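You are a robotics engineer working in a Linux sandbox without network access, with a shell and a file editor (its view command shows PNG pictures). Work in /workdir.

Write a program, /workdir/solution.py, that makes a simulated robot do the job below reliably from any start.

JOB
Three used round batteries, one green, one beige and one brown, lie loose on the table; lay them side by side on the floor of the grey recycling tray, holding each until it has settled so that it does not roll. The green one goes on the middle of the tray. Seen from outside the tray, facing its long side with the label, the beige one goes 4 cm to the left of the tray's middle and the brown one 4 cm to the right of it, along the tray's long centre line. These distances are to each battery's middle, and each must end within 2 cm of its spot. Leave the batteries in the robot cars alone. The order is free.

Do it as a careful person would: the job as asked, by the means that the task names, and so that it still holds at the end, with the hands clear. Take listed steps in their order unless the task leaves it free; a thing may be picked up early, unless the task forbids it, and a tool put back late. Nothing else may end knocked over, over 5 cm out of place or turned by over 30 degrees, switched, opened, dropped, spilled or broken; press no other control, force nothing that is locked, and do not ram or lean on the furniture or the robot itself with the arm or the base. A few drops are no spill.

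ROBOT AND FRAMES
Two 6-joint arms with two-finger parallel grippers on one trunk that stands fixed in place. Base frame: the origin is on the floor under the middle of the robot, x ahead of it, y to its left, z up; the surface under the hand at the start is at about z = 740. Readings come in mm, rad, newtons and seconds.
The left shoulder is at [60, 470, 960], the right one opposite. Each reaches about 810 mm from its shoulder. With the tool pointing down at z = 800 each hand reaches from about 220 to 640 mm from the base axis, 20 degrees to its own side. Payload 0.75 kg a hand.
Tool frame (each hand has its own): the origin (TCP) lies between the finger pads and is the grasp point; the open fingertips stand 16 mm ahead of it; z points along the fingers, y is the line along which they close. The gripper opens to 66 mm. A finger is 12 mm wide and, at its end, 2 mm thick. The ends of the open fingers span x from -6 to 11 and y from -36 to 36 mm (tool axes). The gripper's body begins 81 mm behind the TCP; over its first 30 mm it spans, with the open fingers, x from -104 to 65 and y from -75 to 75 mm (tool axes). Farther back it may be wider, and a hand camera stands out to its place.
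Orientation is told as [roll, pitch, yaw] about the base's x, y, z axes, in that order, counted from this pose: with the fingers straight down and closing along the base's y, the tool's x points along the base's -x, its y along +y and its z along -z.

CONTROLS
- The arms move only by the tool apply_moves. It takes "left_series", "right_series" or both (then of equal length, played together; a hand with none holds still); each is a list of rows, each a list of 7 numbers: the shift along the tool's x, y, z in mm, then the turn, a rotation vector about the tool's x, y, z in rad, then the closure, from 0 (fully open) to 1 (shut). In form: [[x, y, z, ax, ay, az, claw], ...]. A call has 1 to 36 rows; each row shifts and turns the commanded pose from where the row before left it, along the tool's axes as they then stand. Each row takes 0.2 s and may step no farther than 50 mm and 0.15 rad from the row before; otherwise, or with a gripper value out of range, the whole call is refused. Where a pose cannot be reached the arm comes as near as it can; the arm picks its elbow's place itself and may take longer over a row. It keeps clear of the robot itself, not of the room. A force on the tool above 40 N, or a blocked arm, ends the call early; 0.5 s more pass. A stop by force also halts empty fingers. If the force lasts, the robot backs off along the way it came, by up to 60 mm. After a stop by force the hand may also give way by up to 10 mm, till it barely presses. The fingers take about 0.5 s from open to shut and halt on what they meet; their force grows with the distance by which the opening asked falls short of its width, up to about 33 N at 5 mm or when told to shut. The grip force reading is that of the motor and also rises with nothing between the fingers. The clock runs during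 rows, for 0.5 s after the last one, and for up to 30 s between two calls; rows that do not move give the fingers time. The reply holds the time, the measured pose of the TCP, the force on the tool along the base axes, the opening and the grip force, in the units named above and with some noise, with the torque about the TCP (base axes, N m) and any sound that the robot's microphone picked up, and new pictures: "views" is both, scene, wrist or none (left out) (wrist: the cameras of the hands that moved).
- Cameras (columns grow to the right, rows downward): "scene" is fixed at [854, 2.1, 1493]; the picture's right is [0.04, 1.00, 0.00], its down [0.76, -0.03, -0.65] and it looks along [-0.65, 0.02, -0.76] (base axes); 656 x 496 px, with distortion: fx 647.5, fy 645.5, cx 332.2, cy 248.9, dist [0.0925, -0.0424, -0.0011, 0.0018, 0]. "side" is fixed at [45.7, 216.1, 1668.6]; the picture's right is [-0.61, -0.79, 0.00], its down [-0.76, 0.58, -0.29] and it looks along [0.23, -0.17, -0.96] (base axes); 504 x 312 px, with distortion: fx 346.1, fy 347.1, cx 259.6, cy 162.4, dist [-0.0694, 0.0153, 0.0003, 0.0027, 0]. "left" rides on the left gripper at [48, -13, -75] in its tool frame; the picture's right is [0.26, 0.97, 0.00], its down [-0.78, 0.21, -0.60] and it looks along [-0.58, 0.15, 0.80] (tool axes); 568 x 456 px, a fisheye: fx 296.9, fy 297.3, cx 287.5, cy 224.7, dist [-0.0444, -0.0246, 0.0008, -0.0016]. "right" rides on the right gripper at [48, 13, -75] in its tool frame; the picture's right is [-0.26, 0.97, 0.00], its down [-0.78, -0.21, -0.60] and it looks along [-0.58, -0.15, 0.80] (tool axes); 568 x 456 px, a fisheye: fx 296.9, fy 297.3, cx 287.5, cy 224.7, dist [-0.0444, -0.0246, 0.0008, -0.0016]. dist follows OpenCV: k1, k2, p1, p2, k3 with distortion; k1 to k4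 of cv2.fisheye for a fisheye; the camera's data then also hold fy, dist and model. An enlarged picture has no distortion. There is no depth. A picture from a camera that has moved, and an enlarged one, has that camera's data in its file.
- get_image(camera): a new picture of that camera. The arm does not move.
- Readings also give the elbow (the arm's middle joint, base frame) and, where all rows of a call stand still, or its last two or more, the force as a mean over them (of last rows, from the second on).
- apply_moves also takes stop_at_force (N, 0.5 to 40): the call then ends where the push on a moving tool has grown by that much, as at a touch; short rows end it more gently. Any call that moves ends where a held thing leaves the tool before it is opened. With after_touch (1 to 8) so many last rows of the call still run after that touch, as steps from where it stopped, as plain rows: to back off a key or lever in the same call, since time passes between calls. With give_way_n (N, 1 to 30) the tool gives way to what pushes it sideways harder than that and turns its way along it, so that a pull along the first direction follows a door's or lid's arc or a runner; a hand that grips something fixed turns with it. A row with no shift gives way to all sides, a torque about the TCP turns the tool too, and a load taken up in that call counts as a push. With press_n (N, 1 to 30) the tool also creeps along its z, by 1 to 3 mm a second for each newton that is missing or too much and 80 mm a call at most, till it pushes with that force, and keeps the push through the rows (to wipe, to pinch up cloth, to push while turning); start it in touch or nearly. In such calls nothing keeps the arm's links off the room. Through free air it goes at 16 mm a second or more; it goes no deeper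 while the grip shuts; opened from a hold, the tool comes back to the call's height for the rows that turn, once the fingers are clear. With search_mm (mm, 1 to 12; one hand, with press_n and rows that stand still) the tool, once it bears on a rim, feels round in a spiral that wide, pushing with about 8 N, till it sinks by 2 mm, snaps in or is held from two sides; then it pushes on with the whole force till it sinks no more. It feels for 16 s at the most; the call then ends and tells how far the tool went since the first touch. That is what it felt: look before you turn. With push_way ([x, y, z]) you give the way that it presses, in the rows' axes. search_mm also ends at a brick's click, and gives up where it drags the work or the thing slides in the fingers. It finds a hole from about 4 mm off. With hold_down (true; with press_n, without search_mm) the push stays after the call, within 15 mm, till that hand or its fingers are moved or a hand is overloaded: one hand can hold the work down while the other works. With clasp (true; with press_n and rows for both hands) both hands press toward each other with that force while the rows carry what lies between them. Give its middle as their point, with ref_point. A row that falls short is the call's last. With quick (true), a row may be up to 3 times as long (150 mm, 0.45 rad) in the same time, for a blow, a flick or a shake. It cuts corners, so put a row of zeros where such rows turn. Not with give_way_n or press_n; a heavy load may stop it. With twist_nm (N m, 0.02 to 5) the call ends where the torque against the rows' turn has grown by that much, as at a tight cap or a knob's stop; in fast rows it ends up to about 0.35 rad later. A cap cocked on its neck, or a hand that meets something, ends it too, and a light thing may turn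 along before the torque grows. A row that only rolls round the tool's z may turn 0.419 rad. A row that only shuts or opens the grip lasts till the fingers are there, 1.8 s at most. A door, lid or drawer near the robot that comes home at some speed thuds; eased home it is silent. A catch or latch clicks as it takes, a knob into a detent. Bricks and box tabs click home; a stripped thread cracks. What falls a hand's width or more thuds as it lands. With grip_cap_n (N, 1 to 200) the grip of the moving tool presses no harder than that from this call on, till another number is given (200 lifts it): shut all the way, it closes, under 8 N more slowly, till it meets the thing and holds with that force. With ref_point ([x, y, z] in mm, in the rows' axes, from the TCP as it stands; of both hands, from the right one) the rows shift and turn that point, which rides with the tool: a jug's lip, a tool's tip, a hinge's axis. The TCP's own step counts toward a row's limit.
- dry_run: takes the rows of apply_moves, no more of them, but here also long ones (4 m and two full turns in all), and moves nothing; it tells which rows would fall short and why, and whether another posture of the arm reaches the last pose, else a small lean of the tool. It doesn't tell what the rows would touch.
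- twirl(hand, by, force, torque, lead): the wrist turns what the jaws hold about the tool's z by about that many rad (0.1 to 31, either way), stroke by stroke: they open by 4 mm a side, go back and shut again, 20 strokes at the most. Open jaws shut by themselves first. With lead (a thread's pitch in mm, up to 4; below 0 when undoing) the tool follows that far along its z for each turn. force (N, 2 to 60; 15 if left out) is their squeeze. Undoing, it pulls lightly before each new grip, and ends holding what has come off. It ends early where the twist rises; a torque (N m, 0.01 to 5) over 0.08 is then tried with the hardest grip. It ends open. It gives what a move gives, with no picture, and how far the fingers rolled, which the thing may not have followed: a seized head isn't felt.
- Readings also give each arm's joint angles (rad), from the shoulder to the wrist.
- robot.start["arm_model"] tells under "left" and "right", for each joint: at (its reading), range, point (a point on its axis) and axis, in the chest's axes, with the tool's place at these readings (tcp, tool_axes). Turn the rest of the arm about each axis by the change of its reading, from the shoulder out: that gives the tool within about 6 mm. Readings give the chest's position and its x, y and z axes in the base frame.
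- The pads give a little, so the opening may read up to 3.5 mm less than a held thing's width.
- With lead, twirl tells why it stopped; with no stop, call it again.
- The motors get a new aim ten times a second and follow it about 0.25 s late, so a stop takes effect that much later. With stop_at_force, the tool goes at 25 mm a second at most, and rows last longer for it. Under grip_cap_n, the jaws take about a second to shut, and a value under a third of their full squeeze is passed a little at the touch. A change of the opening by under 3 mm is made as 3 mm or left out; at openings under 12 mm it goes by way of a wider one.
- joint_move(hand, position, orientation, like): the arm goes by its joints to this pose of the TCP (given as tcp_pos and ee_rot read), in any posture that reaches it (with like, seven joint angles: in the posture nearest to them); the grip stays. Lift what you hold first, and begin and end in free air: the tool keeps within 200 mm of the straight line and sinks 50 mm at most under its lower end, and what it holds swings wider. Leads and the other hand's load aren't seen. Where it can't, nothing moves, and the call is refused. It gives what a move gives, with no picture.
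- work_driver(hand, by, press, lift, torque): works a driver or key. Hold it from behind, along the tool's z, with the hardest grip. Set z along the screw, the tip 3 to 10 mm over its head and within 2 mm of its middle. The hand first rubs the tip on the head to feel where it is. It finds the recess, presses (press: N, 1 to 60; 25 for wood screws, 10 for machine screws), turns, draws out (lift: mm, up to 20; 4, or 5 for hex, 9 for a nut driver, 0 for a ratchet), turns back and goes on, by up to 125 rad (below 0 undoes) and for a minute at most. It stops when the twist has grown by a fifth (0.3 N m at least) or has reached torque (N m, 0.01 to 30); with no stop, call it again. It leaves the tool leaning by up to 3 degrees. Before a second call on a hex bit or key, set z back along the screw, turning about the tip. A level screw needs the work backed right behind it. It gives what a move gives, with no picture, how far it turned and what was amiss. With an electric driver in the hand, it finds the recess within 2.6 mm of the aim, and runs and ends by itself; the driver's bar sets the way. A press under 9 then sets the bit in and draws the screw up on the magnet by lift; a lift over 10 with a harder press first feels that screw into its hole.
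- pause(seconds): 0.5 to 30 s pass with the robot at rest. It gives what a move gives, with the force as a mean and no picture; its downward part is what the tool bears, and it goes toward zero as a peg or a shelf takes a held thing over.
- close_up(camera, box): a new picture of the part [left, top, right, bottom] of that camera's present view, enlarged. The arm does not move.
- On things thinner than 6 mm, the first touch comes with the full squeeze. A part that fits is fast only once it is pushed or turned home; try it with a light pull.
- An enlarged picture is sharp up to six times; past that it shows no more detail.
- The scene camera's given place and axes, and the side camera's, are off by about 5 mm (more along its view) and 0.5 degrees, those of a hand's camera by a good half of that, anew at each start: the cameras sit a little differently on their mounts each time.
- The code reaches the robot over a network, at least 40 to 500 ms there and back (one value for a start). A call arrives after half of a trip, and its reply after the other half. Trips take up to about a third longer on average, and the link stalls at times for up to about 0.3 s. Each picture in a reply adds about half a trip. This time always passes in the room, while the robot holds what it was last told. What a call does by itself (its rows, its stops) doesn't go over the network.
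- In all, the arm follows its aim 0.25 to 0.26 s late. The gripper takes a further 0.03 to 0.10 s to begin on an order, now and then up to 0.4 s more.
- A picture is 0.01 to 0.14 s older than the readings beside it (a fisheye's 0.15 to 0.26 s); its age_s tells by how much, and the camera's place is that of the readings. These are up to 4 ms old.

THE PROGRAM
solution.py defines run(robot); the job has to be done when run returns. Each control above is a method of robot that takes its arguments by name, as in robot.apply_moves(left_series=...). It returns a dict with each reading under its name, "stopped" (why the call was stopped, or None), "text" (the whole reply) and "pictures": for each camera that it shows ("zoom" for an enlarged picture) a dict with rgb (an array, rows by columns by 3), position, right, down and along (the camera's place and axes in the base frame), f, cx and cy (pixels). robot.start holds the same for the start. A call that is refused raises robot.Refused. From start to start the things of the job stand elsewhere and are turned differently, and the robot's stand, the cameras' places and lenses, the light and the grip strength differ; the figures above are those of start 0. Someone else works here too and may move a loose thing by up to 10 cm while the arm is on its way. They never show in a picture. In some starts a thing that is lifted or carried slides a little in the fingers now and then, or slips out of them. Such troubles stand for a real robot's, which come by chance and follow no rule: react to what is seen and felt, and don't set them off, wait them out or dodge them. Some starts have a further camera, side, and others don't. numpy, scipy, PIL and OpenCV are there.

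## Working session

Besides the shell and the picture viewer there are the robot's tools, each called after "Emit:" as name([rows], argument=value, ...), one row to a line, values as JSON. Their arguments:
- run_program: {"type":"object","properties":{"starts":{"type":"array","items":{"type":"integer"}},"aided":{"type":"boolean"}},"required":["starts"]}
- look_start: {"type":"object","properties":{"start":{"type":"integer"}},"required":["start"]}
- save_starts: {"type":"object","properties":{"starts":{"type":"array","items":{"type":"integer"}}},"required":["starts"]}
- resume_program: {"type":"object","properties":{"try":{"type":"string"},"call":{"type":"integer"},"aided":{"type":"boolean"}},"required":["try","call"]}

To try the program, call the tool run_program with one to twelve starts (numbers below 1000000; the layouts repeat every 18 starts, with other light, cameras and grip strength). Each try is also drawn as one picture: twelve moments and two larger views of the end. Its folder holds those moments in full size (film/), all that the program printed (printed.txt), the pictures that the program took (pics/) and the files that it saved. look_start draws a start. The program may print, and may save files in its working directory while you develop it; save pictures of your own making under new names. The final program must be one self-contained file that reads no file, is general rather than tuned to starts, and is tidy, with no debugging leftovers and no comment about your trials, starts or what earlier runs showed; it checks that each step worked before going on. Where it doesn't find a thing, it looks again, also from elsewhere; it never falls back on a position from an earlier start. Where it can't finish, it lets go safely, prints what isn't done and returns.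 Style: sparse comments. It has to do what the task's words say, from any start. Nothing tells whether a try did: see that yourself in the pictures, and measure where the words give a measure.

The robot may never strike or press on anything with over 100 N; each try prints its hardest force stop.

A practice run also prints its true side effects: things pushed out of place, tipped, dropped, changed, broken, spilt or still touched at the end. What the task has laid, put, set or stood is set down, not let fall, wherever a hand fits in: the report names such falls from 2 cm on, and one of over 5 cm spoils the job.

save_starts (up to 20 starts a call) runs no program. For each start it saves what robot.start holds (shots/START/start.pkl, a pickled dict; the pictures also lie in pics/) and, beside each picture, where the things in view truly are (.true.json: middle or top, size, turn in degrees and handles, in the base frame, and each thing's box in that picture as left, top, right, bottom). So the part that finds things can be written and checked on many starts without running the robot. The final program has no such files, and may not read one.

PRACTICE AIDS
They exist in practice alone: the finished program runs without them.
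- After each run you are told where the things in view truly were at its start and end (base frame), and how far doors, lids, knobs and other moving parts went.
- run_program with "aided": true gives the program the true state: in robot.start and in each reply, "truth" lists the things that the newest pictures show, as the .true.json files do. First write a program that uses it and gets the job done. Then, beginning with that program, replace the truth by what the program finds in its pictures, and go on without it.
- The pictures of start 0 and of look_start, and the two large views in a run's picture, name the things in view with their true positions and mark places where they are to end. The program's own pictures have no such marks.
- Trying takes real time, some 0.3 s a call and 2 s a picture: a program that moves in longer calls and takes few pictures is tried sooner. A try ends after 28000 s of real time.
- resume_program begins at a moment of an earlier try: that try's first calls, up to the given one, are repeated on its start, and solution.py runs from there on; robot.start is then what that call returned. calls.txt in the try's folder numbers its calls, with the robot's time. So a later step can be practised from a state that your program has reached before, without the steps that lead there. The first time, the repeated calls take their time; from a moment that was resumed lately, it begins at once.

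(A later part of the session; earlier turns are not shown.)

Emit:
run_program(starts=[127,129,130,132,133,135,137,138,139,140,142,143])

```text
start 127: the program ran to its end; ended at 223 s after 160 calls; force stops 0; side effects: none; picture: runs/024_start127/film.png
truly, at the start (base frame, mm): rechargeable battery middle [319.0, -101.0, 747.0], turned -90.0 degrees; grey recycling tray floor top [349.0, 39.0, 742.0], turned -172.0 degrees; alkaline battery middle [403.0, 361.0, 747.0], turned -90.0 degrees; alkaline battery middle [458.0, -60.0, 747.0], turned -90.0 degrees; grey recycling tray middle [349.0, 39.0, 751.0], turned -172.0 degrees; marker pen middle [530.0, 244.0, 749.0], turned -70.0 degrees; empty tape core middle [535.0, -171.0, 749.0], turned -90.0 degrees; pliers middle [527.0, 64.0, 748.0], turned -98.0 degrees; insulating tape middle [590.0, -106.0, 749.0], turned -90.0 degrees; tester plunger middle [575.0, -239.0, 759.0], slid to -0.0 (shut 0.0, open 8.0); cross screwdriver middle [525.0, 414.0, 755.0], turned -78.0 degrees; battery tester middle [575.0, -281.0, 753.0], turned -90.0 degrees
truly, at the end (base frame, mm): rechargeable battery middle [346.0, 43.0, 751.0], turned -82.0 degrees; grey recycling tray floor top [349.0, 39.0, 742.0], turned -172.0 degrees; alkaline battery middle [383.0, 52.0, 751.0], turned -82.0 degrees; alkaline battery middle [311.0, 38.0, 751.0], turned -81.0 degrees; cross screwdriver middle [525.0, 414.0, 755.0], turned -78.0 degrees; kitchen scale tare button middle [324.0, 635.0, 759.0], slid to -0.0 (shut 0.0, open 2.0); blue battery tray middle [555.0, -500.0, 751.0], turned -90.0 degrees; kitchen scale middle [410.0, 690.0, 749.0], turned -90.0 degrees; sponge middle [435.0,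 -690.0, 756.0]; marker pen middle [530.0, 244.0, 749.0], turned -70.0 degrees; battery tester middle [575.0, -281.0, 753.0], turned -90.0 degrees; tester plunger middle [575.0, -239.0, 759.0], slid to -0.0 (shut 0.0, open 8.0); empty tape core middle [535.0, -171.0, 749.0], turned -90.0 degrees; test wheel middle [705.0, -426.0, 790.0], turned to -0.0 degrees (shut 0.0, open 360.0); sprung charger contact middle [549.0, -737.0, 760.0], slid to -0.0 (shut 0.0, open 3.0); motor test rig middle [725.0, -400.0, 770.0], turned -90.0 degrees
truly, parts that move: tester plunger slides from 0 (shut) to 8 (open) mm: -0 at the start, -0 to -0 on the way, -0 at the end; kitchen scale tare button slides from 0 (shut) to 2 (open) mm: -0 at the start, -0 to -0 on the way, -0 at the end; charger lid turns from 0 (shut) to 105 (open) degrees: -0 at the start, -0 to -0 on the way, -0 at the end; test wheel turns from 0 (shut) to 360 (open) degrees: -0 at the start, -0 to -0 on the way, -0 at the end; drive wheel turns from 0 (shut) to 360 (open) degrees: -0 at the start, -0 to -0 on the way, -0 at the end; sprung charger contact slides from 0 (shut) to 3 (open) mm: -0 at the start, -0 to -0 on the way, -0 at the end
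All three batteries are laid.

start 129: the program ran to its end; ended at 320 s after 202 calls; force stops 0; side effects: none; picture: runs/024_start129/film.png
truly, at the start (base frame, mm): rechargeable battery middle [360.0, -193.0, 747.0], turned -90.0 degrees; grey recycling tray floor top [352.0, -24.0, 742.0], turned 15.0 degrees; alkaline battery middle [390.0, 365.0, 747.0], turned -90.0 degrees; alkaline battery middle [516.0, -234.0, 747.0], turned -90.0 degrees; grey recycling tray middle [352.0, -24.0, 751.0], turned 15.0 degrees; tester plunger middle [614.0, -223.0, 759.0], slid to -0.0 (shut 0.0, open 8.0); empty tape core middle [574.0, -155.0, 749.0], turned -90.0 degrees; battery tester middle [614.0, -265.0, 753.0], turned -90.0 degrees; pliers middle [566.0, 80.0, 748.0], turned -98.0 degrees; blue battery tray middle [555.0, -450.0, 751.0], turned -90.0 degrees; insulating tape middle [629.0, -90.0, 749.0], turned -90.0 degrees; test wheel middle [705.0, -376.0, 790.0], turned to -0.0 degrees (shut 0.0, open 360.0); marker pen middle [569.0, 260.0, 749.0], turned -70.0 degrees; motor test rig middle [725.0, -350.0, 770.0], turned -90.0 degrees; jumper wire middle [821.0, -125.0, 861.0]
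truly, at the end (base frame, mm): rechargeable battery middle [352.0, -28.0, 751.0], turned 105.0 degrees; grey recycling tray floor top [352.0, -24.0, 742.0], turned 15.0 degrees; alkaline battery middle [319.0, -33.0, 751.0], turned -76.0 degrees; alkaline battery middle [390.0, -19.0, 751.0], turned -77.0 degrees; cross screwdriver middle [564.0, 430.0, 755.0], turned -78.0 degrees; blue battery tray middle [555.0, -450.0, 751.0], turned -90.0 degrees; sponge middle [435.0, -640.0, 756.0]; kitchen scale tare button middle [324.0, 685.0, 759.0], slid to -0.0 (shut 0.0, open 2.0); marker pen middle [569.0, 260.0, 749.0], turned -70.0 degrees; kitchen scale middle [410.0, 740.0, 749.0], turned -90.0 degrees; battery tester middle [614.0, -265.0, 753.0], turned -90.0 degrees; sprung charger contact middle [549.0, -687.0, 760.0], slid to -0.0 (shut 0.0, open 3.0); tester plunger middle [614.0, -223.0, 759.0], slid to -0.0 (shut 0.0, open 8.0); charger lid middle [574.0, -705.0, 772.0], turned to -0.0 degrees (shut 0.0, open 105.0); test wheel middle [705.0, -376.0, 790.0], turned to -0.0 degrees (shut 0.0, open 360.0); empty tape core middle [574.0, -155.0, 749.0], turned -90.0 degrees
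truly, parts that move: tester plunger slides from 0 (shut) to 8 (open) mm: -0 at the start, -0 to -0 on the way, -0 at the end; test wheel turns from 0 (shut) to 360 (open) degrees: -0 at the start, -0 to -0 on the way, -0 at the end; kitchen scale tare button slides from 0 (shut) to 2 (open) mm: -0 at the start, -0 to -0 on the way, -0 at the end; charger lid turns from 0 (shut) to 105 (open) degrees: -0 at the start, -0 to -0 on the way, -0 at the end; drive wheel turns from 0 (shut) to 360 (open) degrees: -0 at the start, -0 to -0 on the way, -0 at the end; sprung charger contact slides from 0 (shut) to 3 (open) mm: -0 at the start, -0 to -0 on the way, -0 at the end
All three batteries are laid.

start 130: the program ran to its end; ended at 374 s after 273 calls; force stops 0; side effects: none; picture: runs/024_start130/film.png
truly, at the start (base frame, mm): rechargeable battery middle [439.0, -153.0, 747.0], turned -90.0 degrees; grey recycling tray floor top [387.0, 110.0, 742.0], turned -176.0 degrees; alkaline battery middle [319.0, 232.0, 747.0], turned -90.0 degrees; alkaline battery middle [488.0, -184.0, 747.0], turned -90.0 degrees; grey recycling tray middle [387.0, 110.0, 751.0], turned -176.0 degrees; empty tape core middle [585.0, -145.0, 749.0], turned -90.0 degrees; insulating tape middle [640.0, -80.0, 749.0], turned -90.0 degrees; tester plunger middle [625.0, -213.0, 759.0], slid to -0.0 (shut 0.0, open 8.0); pliers middle [577.0, 90.0, 748.0], turned -98.0 degrees; marker pen middle [580.0, 270.0, 749.0], turned -70.0 degrees; battery tester middle [625.0, -255.0, 753.0], turned -90.0 degrees; cross screwdriver middle [575.0, 440.0, 755.0], turned -78.0 degrees
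truly, at the end (base frame, mm): rechargeable battery middle [392.0, 110.0, 751.0], turned -86.0 degrees; grey recycling tray floor top [388.0, 110.0, 742.0], turned -176.0 degrees; alkaline battery middle [427.0, 114.0, 751.0], turned -87.0 degrees; alkaline battery middle [357.0, 106.0, 751.0], turned -87.0 degrees; kitchen scale tare button middle [374.0, 635.0, 759.0], slid to -0.0 (shut 0.0, open 2.0); cross screwdriver middle [575.0, 440.0, 755.0], turned -78.0 degrees; blue battery tray middle [605.0, -500.0, 751.0], turned -90.0 degrees; kitchen scale middle [460.0, 690.0, 749.0], turned -90.0 degrees; marker pen middle [580.0, 270.0, 749.0], turned -70.0 degrees; sponge middle [485.0, -690.0, 756.0]; grey recycling tray middle [388.0, 110.0, 751.0], turned -176.0 degrees; battery tester middle [625.0, -255.0, 753.0], turned -90.0 degrees; tester plunger middle [625.0, -213.0, 759.0], slid to -0.0 (shut 0.0, open 8.0); empty tape core middle [585.0, -145.0, 749.0], turned -90.0 degrees; sprung charger contact middle [599.0, -737.0, 760.0], slid to -0.0 (shut 0.0, open 3.0); pliers middle [577.0, 90.0, 748.0], turned -98.0 degrees
truly, parts that move: tester plunger slides from 0 (shut) to 8 (open) mm: -0 at the start, -0 to -0 on the way, -0 at the end; kitchen scale tare button slides from 0 (shut) to 2 (open) mm: -0 at the start, -0 to -0 on the way, -0 at the end; drive wheel turns from 0 (shut) to 360 (open) degrees: -0 at the start, -0 to -0 on the way, -0 at the end; test wheel turns from 0 (shut) to 360 (open) degrees: -0 at the start, -0 to -0 on the way, -0 at the end; sprung charger contact slides from 0 (shut) to 3 (open) mm: -0 at the start, -0 to -0 on the way, -0 at the end
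All three batteries are laid.

start 132: the program ran to its end; ended at 347 s after 230 calls; force stops 0; side effects: none; picture: runs/024_start132/film.png
truly, at the start (base frame, mm): rechargeable battery middle [354.0, -103.0, 747.0], turned -90.0 degrees; grey recycling tray floor top [342.0, 121.0, 742.0], turned 157.0 degrees; alkaline battery middle [301.0, 325.0, 747.0], turned -90.0 degrees; alkaline battery middle [447.0, 0.0, 747.0], turned -90.0 degrees; marker pen middle [480.0, 350.0, 749.0], turned -70.0 degrees; pliers middle [477.0, 170.0, 748.0], turned -98.0 degrees; grey recycling tray middle [342.0, 121.0, 751.0], turned 157.0 degrees; empty tape core middle [485.0, -65.0, 749.0], turned -90.0 degrees; tester plunger middle [525.0, -133.0, 759.0], slid to -0.0 (shut 0.0, open 8.0); cross screwdriver middle [475.0, 520.0, 755.0], turned -78.0 degrees; insulating tape middle [540.0, 0.0, 749.0], turned -90.0 degrees; battery tester middle [525.0, -175.0, 753.0], turned -90.0 degrees; computer power plug middle [701.0, 312.0, 744.0], turned -54.0 degrees; jumper wire middle [752.0, 373.0, 781.0]; jumper wire middle [771.0, 327.0, 810.0]; distance sensor middle [743.0, 151.0, 792.0], turned -92.0 degrees
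truly, at the end (base frame, mm): rechargeable battery middle [348.0, 114.0, 751.0], turned -114.0 degrees; grey recycling tray floor top [342.0, 121.0, 742.0], turned 157.0 degrees; alkaline battery middle [380.0, 96.0, 751.0], turned -113.0 degrees; alkaline battery middle [313.0, 130.0, 751.0], turned 68.0 degrees; marker pen middle [480.0, 350.0, 749.0], turned -70.0 degrees; cross screwdriver middle [475.0, 520.0, 755.0], turned -78.0 degrees; blue battery tray middle [505.0, -450.0, 751.0], turned -90.0 degrees; sponge middle [385.0, -640.0, 756.0]; pliers middle [477.0, 170.0, 748.0], turned -98.0 degrees; sprung charger contact middle [499.0, -687.0, 760.0], slid to -0.0 (shut 0.0, open 3.0); grey recycling tray middle [342.0, 121.0, 751.0], turned 157.0 degrees; test wheel middle [655.0, -376.0, 790.0], turned to -0.0 degrees (shut 0.0, open 360.0); kitchen scale middle [360.0, 740.0, 749.0], turned -90.0 degrees; battery tester middle [525.0, -175.0, 753.0], turned -90.0 degrees; charger lid middle [524.0, -705.0, 772.0], turned to -0.0 degrees (shut 0.0, open 105.0); battery charger middle [520.0, -705.0, 754.0], turned -90.0 degrees
truly, parts that move: tester plunger slides from 0 (shut) to 8 (open) mm: -0 at the start, -0 to -0 on the way, -0 at the end; kitchen scale tare button slides from 0 (shut) to 2 (open) mm: -0 at the start, -0 to -0 on the way, -0 at the end; test wheel turns from 0 (shut) to 360 (open) degrees: -0 at the start, -0 to -0 on the way, -0 at the end; charger lid turns from 0 (shut) to 105 (open) degrees: -0 at the start, -0 to -0 on the way, -0 at the end; drive wheel turns from 0 (shut) to 360 (open) degrees: -0 at the start, -0 to -0 on the way, -0 at the end; sprung charger contact slides from 0 (shut) to 3 (open) mm: -0 at the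 start, -0 to -0 on the way, -0 at the end
All three batteries are laid.

start 133: the program ran to its end; ended at 504 s after 372 calls; force stops 0; side effects: none; picture: runs/024_start133/film.png
truly, at the start (base frame, mm): rechargeable battery middle [295.0, -203.0, 747.0], turned -90.0 degrees; grey recycling tray floor top [364.0, 59.0, 742.0], turned 173.0 degrees; alkaline battery middle [358.0, 251.0, 747.0], turned -90.0 degrees; alkaline battery middle [331.0, -63.0, 747.0], turned -90.0 degrees; marker pen middle [493.0, 260.0, 749.0], turned -70.0 degrees; grey recycling tray middle [364.0, 59.0, 751.0], turned 173.0 degrees; pliers middle [490.0, 80.0, 748.0], turned -98.0 degrees; empty tape core middle [498.0, -155.0, 749.0], turned -90.0 degrees; cross screwdriver middle [488.0, 430.0, 755.0], turned -78.0 degrees; insulating tape middle [553.0, -90.0, 749.0], turned -90.0 degrees; tester plunger middle [538.0, -223.0, 759.0], slid to -0.0 (shut 0.0, open 8.0); battery tester middle [538.0, -265.0, 753.0], turned -90.0 degrees; computer power plug middle [751.0, 312.0, 744.0], turned -54.0 degrees
truly, at the end (base frame, mm): rechargeable battery middle [358.0, 67.0, 751.0], turned -96.0 degrees; grey recycling tray floor top [364.0, 59.0, 742.0], turned 173.0 degrees; alkaline battery middle [407.0, 54.0, 751.0], turned -97.0 degrees; alkaline battery middle [320.0, 71.0, 751.0], turned -97.0 degrees; cross screwdriver middle [488.0, 430.0, 755.0], turned -78.0 degrees; sponge middle [435.0, -640.0, 756.0]; blue battery tray middle [555.0, -450.0, 751.0], turned -90.0 degrees; marker pen middle [493.0, 260.0, 749.0], turned -70.0 degrees; battery tester middle [538.0, -265.0, 753.0], turned -90.0 degrees; tester plunger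 middle [538.0, -223.0, 759.0], slid to -0.0 (shut 0.0, open 8.0); kitchen scale middle [410.0, 740.0, 749.0], turned -90.0 degrees; sprung charger contact middle [549.0, -687.0, 760.0], slid to -0.0 (shut 0.0, open 3.0); empty tape core middle [498.0, -155.0, 749.0], turned -90.0 degrees; charger lid middle [574.0, -705.0, 772.0], turned to -0.0 degrees (shut 0.0, open 105.0); battery charger middle [570.0, -705.0, 754.0], turned -90.0 degrees; test wheel middle [705.0, -376.0, 790.0], turned to -0.0 degrees (shut 0.0, open 360.0)
truly, parts that move: tester plunger slides from 0 (shut) to 8 (open) mm: -0 at the start, -0 to -0 on the way, -0 at the end; kitchen scale tare button slides from 0 (shut) to 2 (open) mm: -0 at the start, -0 to -0 on the way, -0 at the end; charger lid turns from 0 (shut) to 105 (open) degrees: -0 at the start, -0 to -0 on the way, -0 at the end; test wheel turns from 0 (shut) to 360 (open) degrees: -0 at the start, -0 to -0 on the way, -0 at the end; sprung charger contact slides from 0 (shut) to 3 (open) mm: -0 at the start, -0 to -0 on the way, -0 at the end
Setback: the beige battery is not where it was seen
Setback: the left arm was stopped: stopped in row 6 (left hand): the held thing left the tool; the commanded pose is now the measured one
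Setback: the left arm was stopped: stopped in row 14 (left hand): the held thing left the tool; the commanded pose is now the measured one
Setback: the tray could not be made out from above
Setback: the tray could not be made out from above
All three batteries are laid.

start 135: the program ran to its end; ended at 879 s after 567 calls; force stops 0; side effects: none; picture: runs/024_start135/film.png
truly, at the start (base frame, mm): rechargeable battery middle [439.0, -106.0, 747.0], turned -90.0 degrees; grey recycling tray floor top [349.0, 135.0, 742.0], turned 104.0 degrees; alkaline battery middle [286.0, 272.0, 747.0], turned -90.0 degrees; alkaline battery middle [361.0, -154.0, 747.0], turned -90.0 degrees; marker pen middle [478.0, 310.0, 749.0], turned -70.0 degrees; grey recycling tray middle [349.0, 135.0, 751.0], turned 104.0 degrees; empty tape core middle [483.0, -105.0, 749.0], turned -90.0 degrees; pliers middle [475.0, 130.0, 748.0], turned -98.0 degrees; cross screwdriver middle [473.0, 480.0, 755.0], turned -78.0 degrees; insulating tape middle [538.0, -40.0, 749.0], turned -90.0 degrees; tester plunger middle [523.0, -173.0, 759.0], slid to -0.0 (shut 0.0, open 8.0); battery tester middle [523.0, -215.0, 753.0], turned -90.0 degrees; computer power plug middle [751.0, 362.0, 744.0], turned -54.0 degrees; distance sensor middle [793.0, 201.0, 792.0], turned -92.0 degrees; jumper wire middle [821.0, 376.0, 810.0]; jumper wire middle [829.0, 173.0, 827.0]
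truly, at the end (base frame, mm): rechargeable battery middle [355.0, 135.0, 751.0], turned 15.0 degrees; grey recycling tray floor top [352.0, 134.0, 742.0], turned 105.0 degrees; alkaline battery middle [362.0, 103.0, 751.0], turned -164.0 degrees; alkaline battery middle [347.0, 173.0, 751.0], turned -166.0 degrees; cross screwdriver middle [473.0, 480.0, 755.0], turned -78.0 degrees; sponge middle [435.0, -590.0, 756.0]; marker pen middle [478.0, 310.0, 749.0], turned -70.0 degrees; blue battery tray middle [555.0, -400.0, 751.0], turned -90.0 degrees; battery tester middle [523.0, -215.0, 753.0], turned -90.0 degrees; sprung charger contact middle [549.0, -637.0, 760.0], slid to -0.0 (shut 0.0, open 3.0); grey recycling tray middle [352.0, 134.0, 751.0], turned 105.0 degrees; tester plunger middle [523.0, -173.0, 759.0], slid to -0.0 (shut 0.0, open 8.0); pliers middle [475.0, 130.0, 748.0], turned -98.0 degrees; charger lid middle [574.0, -655.0, 772.0], turned to -0.0 degrees (shut 0.0, open 105.0); battery charger middle [570.0, -655.0, 754.0], turned -90.0 degrees; empty tape core middle [487.0, -104.0, 749.0], turned -90.0 degrees
truly, parts that move: tester plunger slides from 0 (shut) to 8 (open) mm: -0 at the start, -0 to -0 on the way, -0 at the end; kitchen scale tare button slides from 0 (shut) to 2 (open) mm: -0 at the start, -0 to -0 on the way, -0 at the end; charger lid turns from 0 (shut) to 105 (open) degrees: -0 at the start, -0 to -0 on the way, -0 at the end; test wheel turns from 0 (shut) to 360 (open) degrees: -0 at the start, -0 to -0 on the way, -0 at the end; drive wheel turns from 0 (shut) to 360 (open) degrees: -0 at the start, -0 to -0 on the way, -0 at the end; sprung charger contact slides from 0 (shut) to 3 (open) mm: -0 at the start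, -0 to -0 on the way, -0 at the end
Setback: the tray could not be made out from above
Setback: the tray could not be made out from above
Setback: the left arm was stopped: stopped in row 10 (left hand): the held thing left the tool; the commanded pose is now the measured one
Setback: the brown battery needs another approach
Setback: the fingers did not close on the brown battery
All three batteries are laid.

start 137: the program ran to its end; ended at 310 s after 211 calls; force stops 0; side effects: none; picture: runs/024_start137/film.png
truly, at the start (base frame, mm): rechargeable battery middle [371.0, -68.0, 747.0], turned -90.0 degrees; grey recycling tray floor top [419.0, 99.0, 742.0], turned 133.0 degrees; alkaline battery middle [414.0, 382.0, 747.0], turned -90.0 degrees; alkaline battery middle [523.0, -76.0, 747.0], turned -90.0 degrees; grey recycling tray middle [419.0, 99.0, 751.0], turned 133.0 degrees; marker pen middle [565.0, 260.0, 749.0], turned -70.0 degrees; empty tape core middle [570.0, -155.0, 749.0], turned -90.0 degrees; pliers middle [562.0, 80.0, 748.0], turned -98.0 degrees; insulating tape middle [625.0, -90.0, 749.0], turned -90.0 degrees; cross screwdriver middle [560.0, 430.0, 755.0], turned -77.0 degrees; tester plunger middle [610.0, -223.0, 759.0], slid to -0.0 (shut 0.0, open 8.0); battery tester middle [610.0, -265.0, 753.0], turned -90.0 degrees
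truly, at the end (base frame, mm): rechargeable battery middle [426.0, 100.0, 751.0], turned 43.0 degrees; grey recycling tray floor top [420.0, 99.0, 742.0], turned 133.0 degrees; alkaline battery middle [447.0, 74.0, 751.0], turned 45.0 degrees; alkaline battery middle [396.0, 134.0, 751.0], turned 43.0 degrees; cross screwdriver middle [560.0, 430.0, 755.0], turned -77.0 degrees; sponge middle [435.0, -640.0, 756.0]; blue battery tray middle [555.0, -450.0, 751.0], turned -90.0 degrees; marker pen middle [565.0, 260.0, 749.0], turned -70.0 degrees; kitchen scale middle [410.0, 740.0, 749.0], turned -90.0 degrees; battery tester middle [610.0, -265.0, 753.0], turned -90.0 degrees; sprung charger contact middle [549.0, -687.0, 760.0], slid to -0.0 (shut 0.0, open 3.0); grey recycling tray middle [420.0, 99.0, 751.0], turned 133.0 degrees; tester plunger middle [610.0, -223.0, 759.0], slid to -0.0 (shut 0.0, open 8.0); charger lid middle [574.0, -705.0, 772.0], turned to -0.0 degrees (shut 0.0, open 105.0); test wheel middle [705.0, -376.0, 790.0], turned to -0.0 degrees (shut 0.0, open 360.0); battery charger middle [570.0, -705.0, 754.0], turned -90.0 degrees
truly, parts that move: tester plunger slides from 0 (shut) to 8 (open) mm: -0 at the start, -0 to -0 on the way, -0 at the end; kitchen scale tare button slides from 0 (shut) to 2 (open) mm: -0 at the start, -0 to -0 on the way, -0 at the end; charger lid turns from 0 (shut) to 105 (open) degrees: -0 at the start, -0 to -0 on the way, -0 at the end; drive wheel turns from 0 (shut) to 360 (open) degrees: -0 at the start, -0 to -0 on the way, -0 at the end; test wheel turns from 0 (shut) to 360 (open) degrees: -0 at the start, -0 to -0 on the way, -0 at the end; sprung charger contact slides from 0 (shut) to 3 (open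) mm: -0 at the start, -0 to -0 on the way, -0 at the end
All three batteries are laid.

start 138: the program ran to its end; ended at 363 s after 256 calls; force stops 0; side effects: spent tray was pushed out of place; picture: runs/024_start138/film.png
truly, at the start (base frame, mm): rechargeable battery middle [363.0, -131.0, 747.0], turned -90.0 degrees; grey recycling tray floor top [326.0, 72.0, 742.0], turned -6.0 degrees; alkaline battery middle [411.0, 192.0, 747.0], turned -90.0 degrees; alkaline battery middle [361.0, -213.0, 747.0], turned -90.0 degrees; empty tape core middle [477.0, -155.0, 749.0], turned -90.0 degrees; tester plunger middle [517.0, -223.0, 759.0], slid to -0.0 (shut 0.0, open 8.0); insulating tape middle [532.0, -90.0, 749.0], turned -90.0 degrees; battery tester middle [517.0, -265.0, 753.0], turned -90.0 degrees; marker pen middle [472.0, 260.0, 749.0], turned -70.0 degrees; grey recycling tray middle [326.0, 72.0, 751.0], turned -6.0 degrees; pliers middle [469.0, 80.0, 748.0], turned -98.0 degrees; cross screwdriver middle [467.0, 430.0, 755.0], turned -78.0 degrees; blue battery tray middle [555.0, -450.0, 751.0], turned -90.0 degrees; test wheel middle [705.0, -376.0, 790.0], turned to -0.0 degrees (shut 0.0, open 360.0); drive wheel middle [781.0, -139.0, 773.0], turned to -0.0 degrees (shut 0.0, open 360.0); motor test rig middle [725.0, -350.0, 770.0], turned -90.0 degrees
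truly, at the end (base frame, mm): rechargeable battery middle [310.0, 121.0, 751.0], turned -74.0 degrees; grey recycling tray floor top [308.0, 119.0, 742.0], turned 16.0 degrees; alkaline battery middle [272.0, 113.0, 751.0], turned -76.0 degrees; alkaline battery middle [342.0, 134.0, 751.0], turned -74.0 degrees; cross screwdriver middle [467.0, 430.0, 755.0], turned -78.0 degrees; marker pen middle [472.0, 260.0, 749.0], turned -70.0 degrees; sponge middle [435.0, -640.0, 756.0]; blue battery tray middle [555.0, -450.0, 751.0], turned -90.0 degrees; kitchen scale tare button middle [324.0, 685.0, 759.0], slid to -0.0 (shut 0.0, open 2.0); battery tester middle [517.0, -265.0, 753.0], turned -90.0 degrees; tester plunger middle [517.0, -223.0, 759.0], slid to -0.0 (shut 0.0, open 8.0); grey recycling tray middle [308.0, 119.0, 751.0], turned 16.0 degrees; empty tape core middle [477.0, -155.0, 749.0], turned -90.0 degrees; kitchen scale middle [410.0, 740.0, 749.0], turned -90.0 degrees; sprung charger contact middle [549.0, -687.0, 760.0], slid to -0.0 (shut 0.0, open 3.0); charger lid middle [574.0, -705.0, 772.0], turned to -0.0 degrees (shut 0.0, open 105.0)
truly, parts that move: tester plunger slides from 0 (shut) to 8 (open) mm: -0 at the start, -0 to -0 on the way, -0 at the end; test wheel turns from 0 (shut) to 360 (open) degrees: -0 at the start, -0 to -0 on the way, -0 at the end; drive wheel turns from 0 (shut) to 360 (open) degrees: -0 at the start, -0 to -0 on the way, -0 at the end; kitchen scale tare button slides from 0 (shut) to 2 (open) mm: -0 at the start, -0 to -0 on the way, -0 at the end; charger lid turns from 0 (shut) to 105 (open) degrees: -0 at the start, -0 to -0 on the way, -0 at the end; sprung charger contact slides from 0 (shut) to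 3 (open) mm: -0 at the start, -0 to -0 on the way, -0 at the end
Setback: the right arm was stopped: stopped in row 9 (right hand): the held thing left the tool; the commanded pose is now the measured one
All three batteries are laid.

start 139: the program ran to its end; ended at 288 s after 203 calls; force stops 0; side effects: none; picture: runs/024_start139/film.png
truly, at the start (base frame, mm): rechargeable battery middle [435.0, -147.0, 747.0], turned -90.0 degrees; grey recycling tray floor top [385.0, 73.0, 742.0], turned 129.0 degrees; alkaline battery middle [342.0, 268.0, 747.0], turned -90.0 degrees; alkaline battery middle [511.0, -20.0, 747.0], turned -90.0 degrees; sprung charger contact middle [549.0, -673.0, 760.0], slid to -0.0 (shut 0.0, open 3.0); long socket rail switch middle [596.0, -790.0, 784.0], turned to 12.0 degrees (shut -12.0, open 12.0); charger lid middle [574.0, -655.0, 772.0], turned to -0.0 degrees (shut 0.0, open 105.0); sprung charger contact middle [549.0, -637.0, 760.0], slid to -0.0 (shut 0.0, open 3.0); sponge middle [435.0, -590.0, 756.0]; battery charger middle [570.0, -655.0, 754.0], turned -90.0 degrees; charger cord middle [664.0, -733.0, 793.0]; charger plug middle [672.0, -790.0, 791.0], turned -90.0 degrees; grey recycling tray middle [385.0, 73.0, 751.0], turned 129.0 degrees; soldering iron middle [730.0, -590.0, 776.0], turned 0.0 degrees; pliers middle [579.0, 130.0, 748.0], turned -98.0 degrees; fan plug middle [764.0, -790.0, 791.0], turned -90.0 degrees
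truly, at the end (base frame, mm): rechargeable battery middle [383.0, 78.0, 751.0], turned -142.0 degrees; grey recycling tray floor top [386.0, 75.0, 742.0], turned 128.0 degrees; alkaline battery middle [412.0, 41.0, 751.0], turned 37.0 degrees; alkaline battery middle [359.0, 105.0, 751.0], turned -142.0 degrees; sponge middle [435.0, -590.0, 756.0]; blue battery tray middle [555.0, -400.0, 751.0], turned -90.0 degrees; cross screwdriver middle [577.0, 480.0, 755.0], turned -78.0 degrees; marker pen middle [582.0, 310.0, 749.0], turned -70.0 degrees; sprung charger contact middle [549.0, -637.0, 760.0], slid to -0.0 (shut 0.0, open 3.0); charger lid middle [574.0, -655.0, 772.0], turned to -0.0 degrees (shut 0.0, open 105.0); sprung charger contact middle [549.0, -673.0, 760.0], slid to -0.0 (shut 0.0, open 3.0); battery charger middle [570.0, -655.0, 754.0], turned -90.0 degrees; iron cord middle [683.0, -525.0, 748.0]; grey recycling tray middle [386.0, 75.0, 751.0], turned 128.0 degrees; battery tester middle [627.0, -215.0, 753.0], turned -90.0 degrees; test wheel middle [705.0, -326.0, 790.0], turned to -0.0 degrees (shut 0.0, open 360.0)
truly, parts that move: sprung charger contact slides from 0 (shut) to 3 (open) mm: -0 at the start, -0 to -0 on the way, -0 at the end; long socket rail switch turns from -12 (shut) to 12 (open) degrees: 12 at the start, 12 to 12 on the way, 12 at the end; charger lid turns from 0 (shut) to 105 (open) degrees: -0 at the start, -0 to -0 on the way, -0 at the end; kitchen scale tare button slides from 0 (shut) to 2 (open) mm: -0 at the start, -0 to -0 on the way, -0 at the end; tester plunger slides from 0 (shut) to 8 (open) mm: -0 at the start, -0 to -0 on the way, -0 at the end; test wheel turns from 0 (shut) to 360 (open) degrees: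 -0 at the start, -0 to -0 on the way, -0 at the end; drive wheel turns from 0 (shut) to 360 (open) degrees: -0 at the start, -0 to -0 on the way, -0 at the end
Setback: the fingers did not come down on both sides of the brown battery
All three batteries are laid.

start 140: the program ran to its end; ended at 308 s after 224 calls; force stops 0; side effects: none; picture: runs/024_start140/film.png
truly, at the start (base frame, mm): rechargeable battery middle [304.0, -241.0, 747.0], turned -90.0 degrees; grey recycling tray floor top [318.0, -59.0, 742.0], turned 128.0 degrees; alkaline battery middle [412.0, 126.0, 747.0], turned -90.0 degrees; alkaline battery middle [376.0, -328.0, 747.0], turned -90.0 degrees; grey recycling tray middle [318.0, -59.0, 751.0], turned 128.0 degrees; pliers middle [477.0, -20.0, 748.0], turned -98.0 degrees; marker pen middle [480.0, 160.0, 749.0], turned -70.0 degrees; tester plunger middle [525.0, -323.0, 759.0], slid to -0.0 (shut 0.0, open 8.0); empty tape core middle [485.0, -255.0, 749.0], turned -90.0 degrees; battery tester middle [525.0, -365.0, 753.0], turned -90.0 degrees; blue battery tray middle [505.0, -500.0, 751.0], turned -90.0 degrees; insulating tape middle [540.0, -190.0, 749.0], turned -90.0 degrees; test wheel middle [655.0, -426.0, 790.0], turned to -0.0 degrees (shut 0.0, open 360.0); cross screwdriver middle [475.0, 330.0, 755.0], turned -77.0 degrees; motor test rig middle [675.0, -400.0, 770.0], turned -90.0 degrees; distance sensor middle [743.0, 101.0, 792.0], turned -92.0 degrees
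truly, at the end (base frame, mm): rechargeable battery middle [318.0, -59.0, 751.0], turned -142.0 degrees; grey recycling tray floor top [318.0, -58.0, 742.0], turned 127.0 degrees; alkaline battery middle [349.0, -81.0, 751.0], turned -142.0 degrees; alkaline battery middle [291.0, -25.0, 751.0], turned -142.0 degrees; cross screwdriver middle [475.0, 330.0, 755.0], turned -77.0 degrees; blue battery tray middle [505.0, -500.0, 751.0], turned -90.0 degrees; battery tester middle [525.0, -365.0, 753.0], turned -90.0 degrees; tester plunger middle [525.0, -323.0, 759.0], slid to -0.0 (shut 0.0, open 8.0); empty tape core middle [485.0, -255.0, 749.0], turned -90.0 degrees; sponge middle [385.0, -690.0, 756.0]; kitchen scale middle [360.0, 690.0, 749.0], turned -90.0 degrees; test wheel middle [655.0, -426.0, 790.0], turned to -0.0 degrees (shut 0.0, open 360.0); marker pen middle [480.0, 160.0, 749.0], turned -70.0 degrees; insulating tape middle [540.0, -190.0, 749.0], turned -90.0 degrees; motor test rig middle [675.0, -400.0, 770.0], turned -90.0 degrees; sprung charger contact middle [499.0, -737.0, 760.0], slid to -0.0 (shut 0.0, open 3.0)
truly, parts that move: tester plunger slides from 0 (shut) to 8 (open) mm: -0 at the start, -0 to -0 on the way, -0 at the end; test wheel turns from 0 (shut) to 360 (open) degrees: -0 at the start, -0 to -0 on the way, -0 at the end; kitchen scale tare button slides from 0 (shut) to 2 (open) mm: -0 at the start, -0 to -0 on the way, -0 at the end; drive wheel turns from 0 (shut) to 360 (open) degrees: -0 at the start, -0 to -0 on the way, -0 at the end; sprung charger contact slides from 0 (shut) to 3 (open) mm: -0 at the start, -0 to -0 on the way, -0 at the end
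All three batteries are laid.

start 142: the program ran to its end; ended at 311 s after 181 calls; force stops 0; side effects: none; picture: runs/024_start142/film.png
truly, at the start (base frame, mm): rechargeable battery middle [365.0, -78.0, 747.0], turned -90.0 degrees; grey recycling tray floor top [388.0, 107.0, 742.0], turned -166.0 degrees; alkaline battery middle [288.0, 444.0, 747.0], turned -90.0 degrees; alkaline battery middle [405.0, -38.0, 747.0], turned -90.0 degrees; grey recycling tray middle [388.0, 107.0, 751.0], turned -166.0 degrees; marker pen middle [530.0, 378.0, 749.0], turned -70.0 degrees; empty tape core middle [535.0, -37.0, 749.0], turned -90.0 degrees; pliers middle [527.0, 198.0, 748.0], turned -98.0 degrees; cross screwdriver middle [525.0, 548.0, 755.0], turned -77.0 degrees; tester plunger middle [575.0, -105.0, 759.0], slid to -0.0 (shut 0.0, open 8.0); insulating tape middle [590.0, 28.0, 749.0], turned -90.0 degrees; battery tester middle [575.0, -147.0, 753.0], turned -90.0 degrees; computer power plug middle [751.0, 363.0, 744.0], turned -54.0 degrees
truly, at the end (base frame, mm): rechargeable battery middle [387.0, 110.0, 751.0], turned -76.0 degrees; grey recycling tray floor top [388.0, 107.0, 742.0], turned -166.0 degrees; alkaline battery middle [425.0, 116.0, 751.0], turned -78.0 degrees; alkaline battery middle [345.0, 102.0, 751.0], turned -78.0 degrees; sponge middle [435.0, -590.0, 756.0]; marker pen middle [530.0, 378.0, 749.0], turned -70.0 degrees; cross screwdriver middle [525.0, 548.0, 755.0], turned -77.0 degrees; blue battery tray middle [555.0, -400.0, 751.0], turned -90.0 degrees; pliers middle [527.0, 198.0, 748.0], turned -98.0 degrees; sprung charger contact middle [549.0, -637.0, 760.0], slid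 to -0.0 (shut 0.0, open 3.0); charger lid middle [574.0, -655.0, 772.0], turned to -0.0 degrees (shut 0.0, open 105.0); grey recycling tray middle [388.0, 107.0, 751.0], turned -166.0 degrees; battery charger middle [570.0, -655.0, 754.0], turned -90.0 degrees; iron cord middle [683.0, -525.0, 748.0]; kitchen scale middle [410.0, 790.0, 749.0], turned -90.0 degrees; test wheel middle [705.0, -326.0, 790.0], turned to -0.0 degrees (shut 0.0, open 360.0)
truly, parts that move: tester plunger slides from 0 (shut) to 8 (open) mm: -0 at the start, -0 to -0 on the way, -0 at the end; kitchen scale tare button slides from 0 (shut) to 2 (open) mm: -0 at the start, -0 to -0 on the way, -0 at the end; charger lid turns from 0 (shut) to 105 (open) degrees: -0 at the start, -0 to -0 on the way, -0 at the end; test wheel turns from 0 (shut) to 360 (open) degrees: -0 at the start, -0 to -0 on the way, -0 at the end; drive wheel turns from 0 (shut) to 360 (open) degrees: -0 at the start, -0 to -0 on the way, -0 at the end; sprung charger contact slides from 0 (shut) to 3 (open) mm: -0 at the start, -0 to -0 on the way, -0 at the end
All three batteries are laid.

start 143: the program ran to its end; ended at 229 s after 157 calls; force stops 0; side effects: none; picture: runs/024_start143/film.png
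truly, at the start (base frame, mm): rechargeable battery middle [270.0, -219.0, 747.0], turned -90.0 degrees; grey recycling tray floor top [337.0, 1.0, 742.0], turned 40.0 degrees; alkaline battery middle [265.0, 287.0, 747.0], turned -90.0 degrees; alkaline battery middle [484.0, -156.0, 747.0], turned -90.0 degrees; empty tape core middle [485.0, -250.0, 749.0], turned -90.0 degrees; insulating tape middle [540.0, -185.0, 749.0], turned -90.0 degrees; tester plunger middle [525.0, -318.0, 759.0], slid to -0.0 (shut 0.0, open 8.0); grey recycling tray middle [337.0, 1.0, 751.0], turned 40.0 degrees; marker pen middle [480.0, 165.0, 749.0], turned -70.0 degrees; battery tester middle [525.0, -360.0, 753.0], turned -90.0 degrees; pliers middle [477.0, -15.0, 748.0], turned -98.0 degrees; cross screwdriver middle [475.0, 335.0, 755.0], turned -78.0 degrees; blue battery tray middle [505.0, -500.0, 751.0], turned -90.0 degrees; test wheel middle [655.0, -426.0, 790.0], turned to -0.0 degrees (shut 0.0, open 360.0); jumper wire middle [771.0, -175.0, 861.0]; drive wheel middle [731.0, -189.0, 773.0], turned to -0.0 degrees (shut 0.0, open 360.0)
truly, at the end (base frame, mm): rechargeable battery middle [339.0, 4.0, 751.0], turned -50.0 degrees; grey recycling tray floor top [338.0, 1.0, 742.0], turned 40.0 degrees; alkaline battery middle [307.0, -24.0, 751.0], turned -49.0 degrees; alkaline battery middle [364.0, 34.0, 751.0], turned -49.0 degrees; cross screwdriver middle [475.0, 335.0, 755.0], turned -78.0 degrees; blue battery tray middle [505.0, -500.0, 751.0], turned -90.0 degrees; battery tester middle [525.0, -360.0, 753.0], turned -90.0 degrees; kitchen scale tare button middle [274.0, 635.0, 759.0], slid to -0.0 (shut 0.0, open 2.0); tester plunger middle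 [525.0, -318.0, 759.0], slid to -0.0 (shut 0.0, open 8.0); empty tape core middle [485.0, -250.0, 749.0], turned -90.0 degrees; sponge middle [385.0, -690.0, 756.0]; kitchen scale middle [360.0, 690.0, 749.0], turned -90.0 degrees; test wheel middle [655.0, -426.0, 790.0], turned to -0.0 degrees (shut 0.0, open 360.0); marker pen middle [480.0, 165.0, 749.0], turned -70.0 degrees; insulating tape middle [540.0, -185.0, 749.0], turned -90.0 degrees; motor test rig middle [675.0, -400.0, 770.0], turned -90.0 degrees
truly, parts that move: tester plunger slides from 0 (shut) to 8 (open) mm: -0 at the start, -0 to -0 on the way, -0 at the end; test wheel turns from 0 (shut) to 360 (open) degrees: -0 at the start, -0 to -0 on the way, -0 at the end; drive wheel turns from 0 (shut) to 360 (open) degrees: -0 at the start, -0 to -0 on the way, -0 at the end; kitchen scale tare button slides from 0 (shut) to 2 (open) mm: -0 at the start, -0 to -0 on the way, -0 at the end
All three batteries are laid.
```

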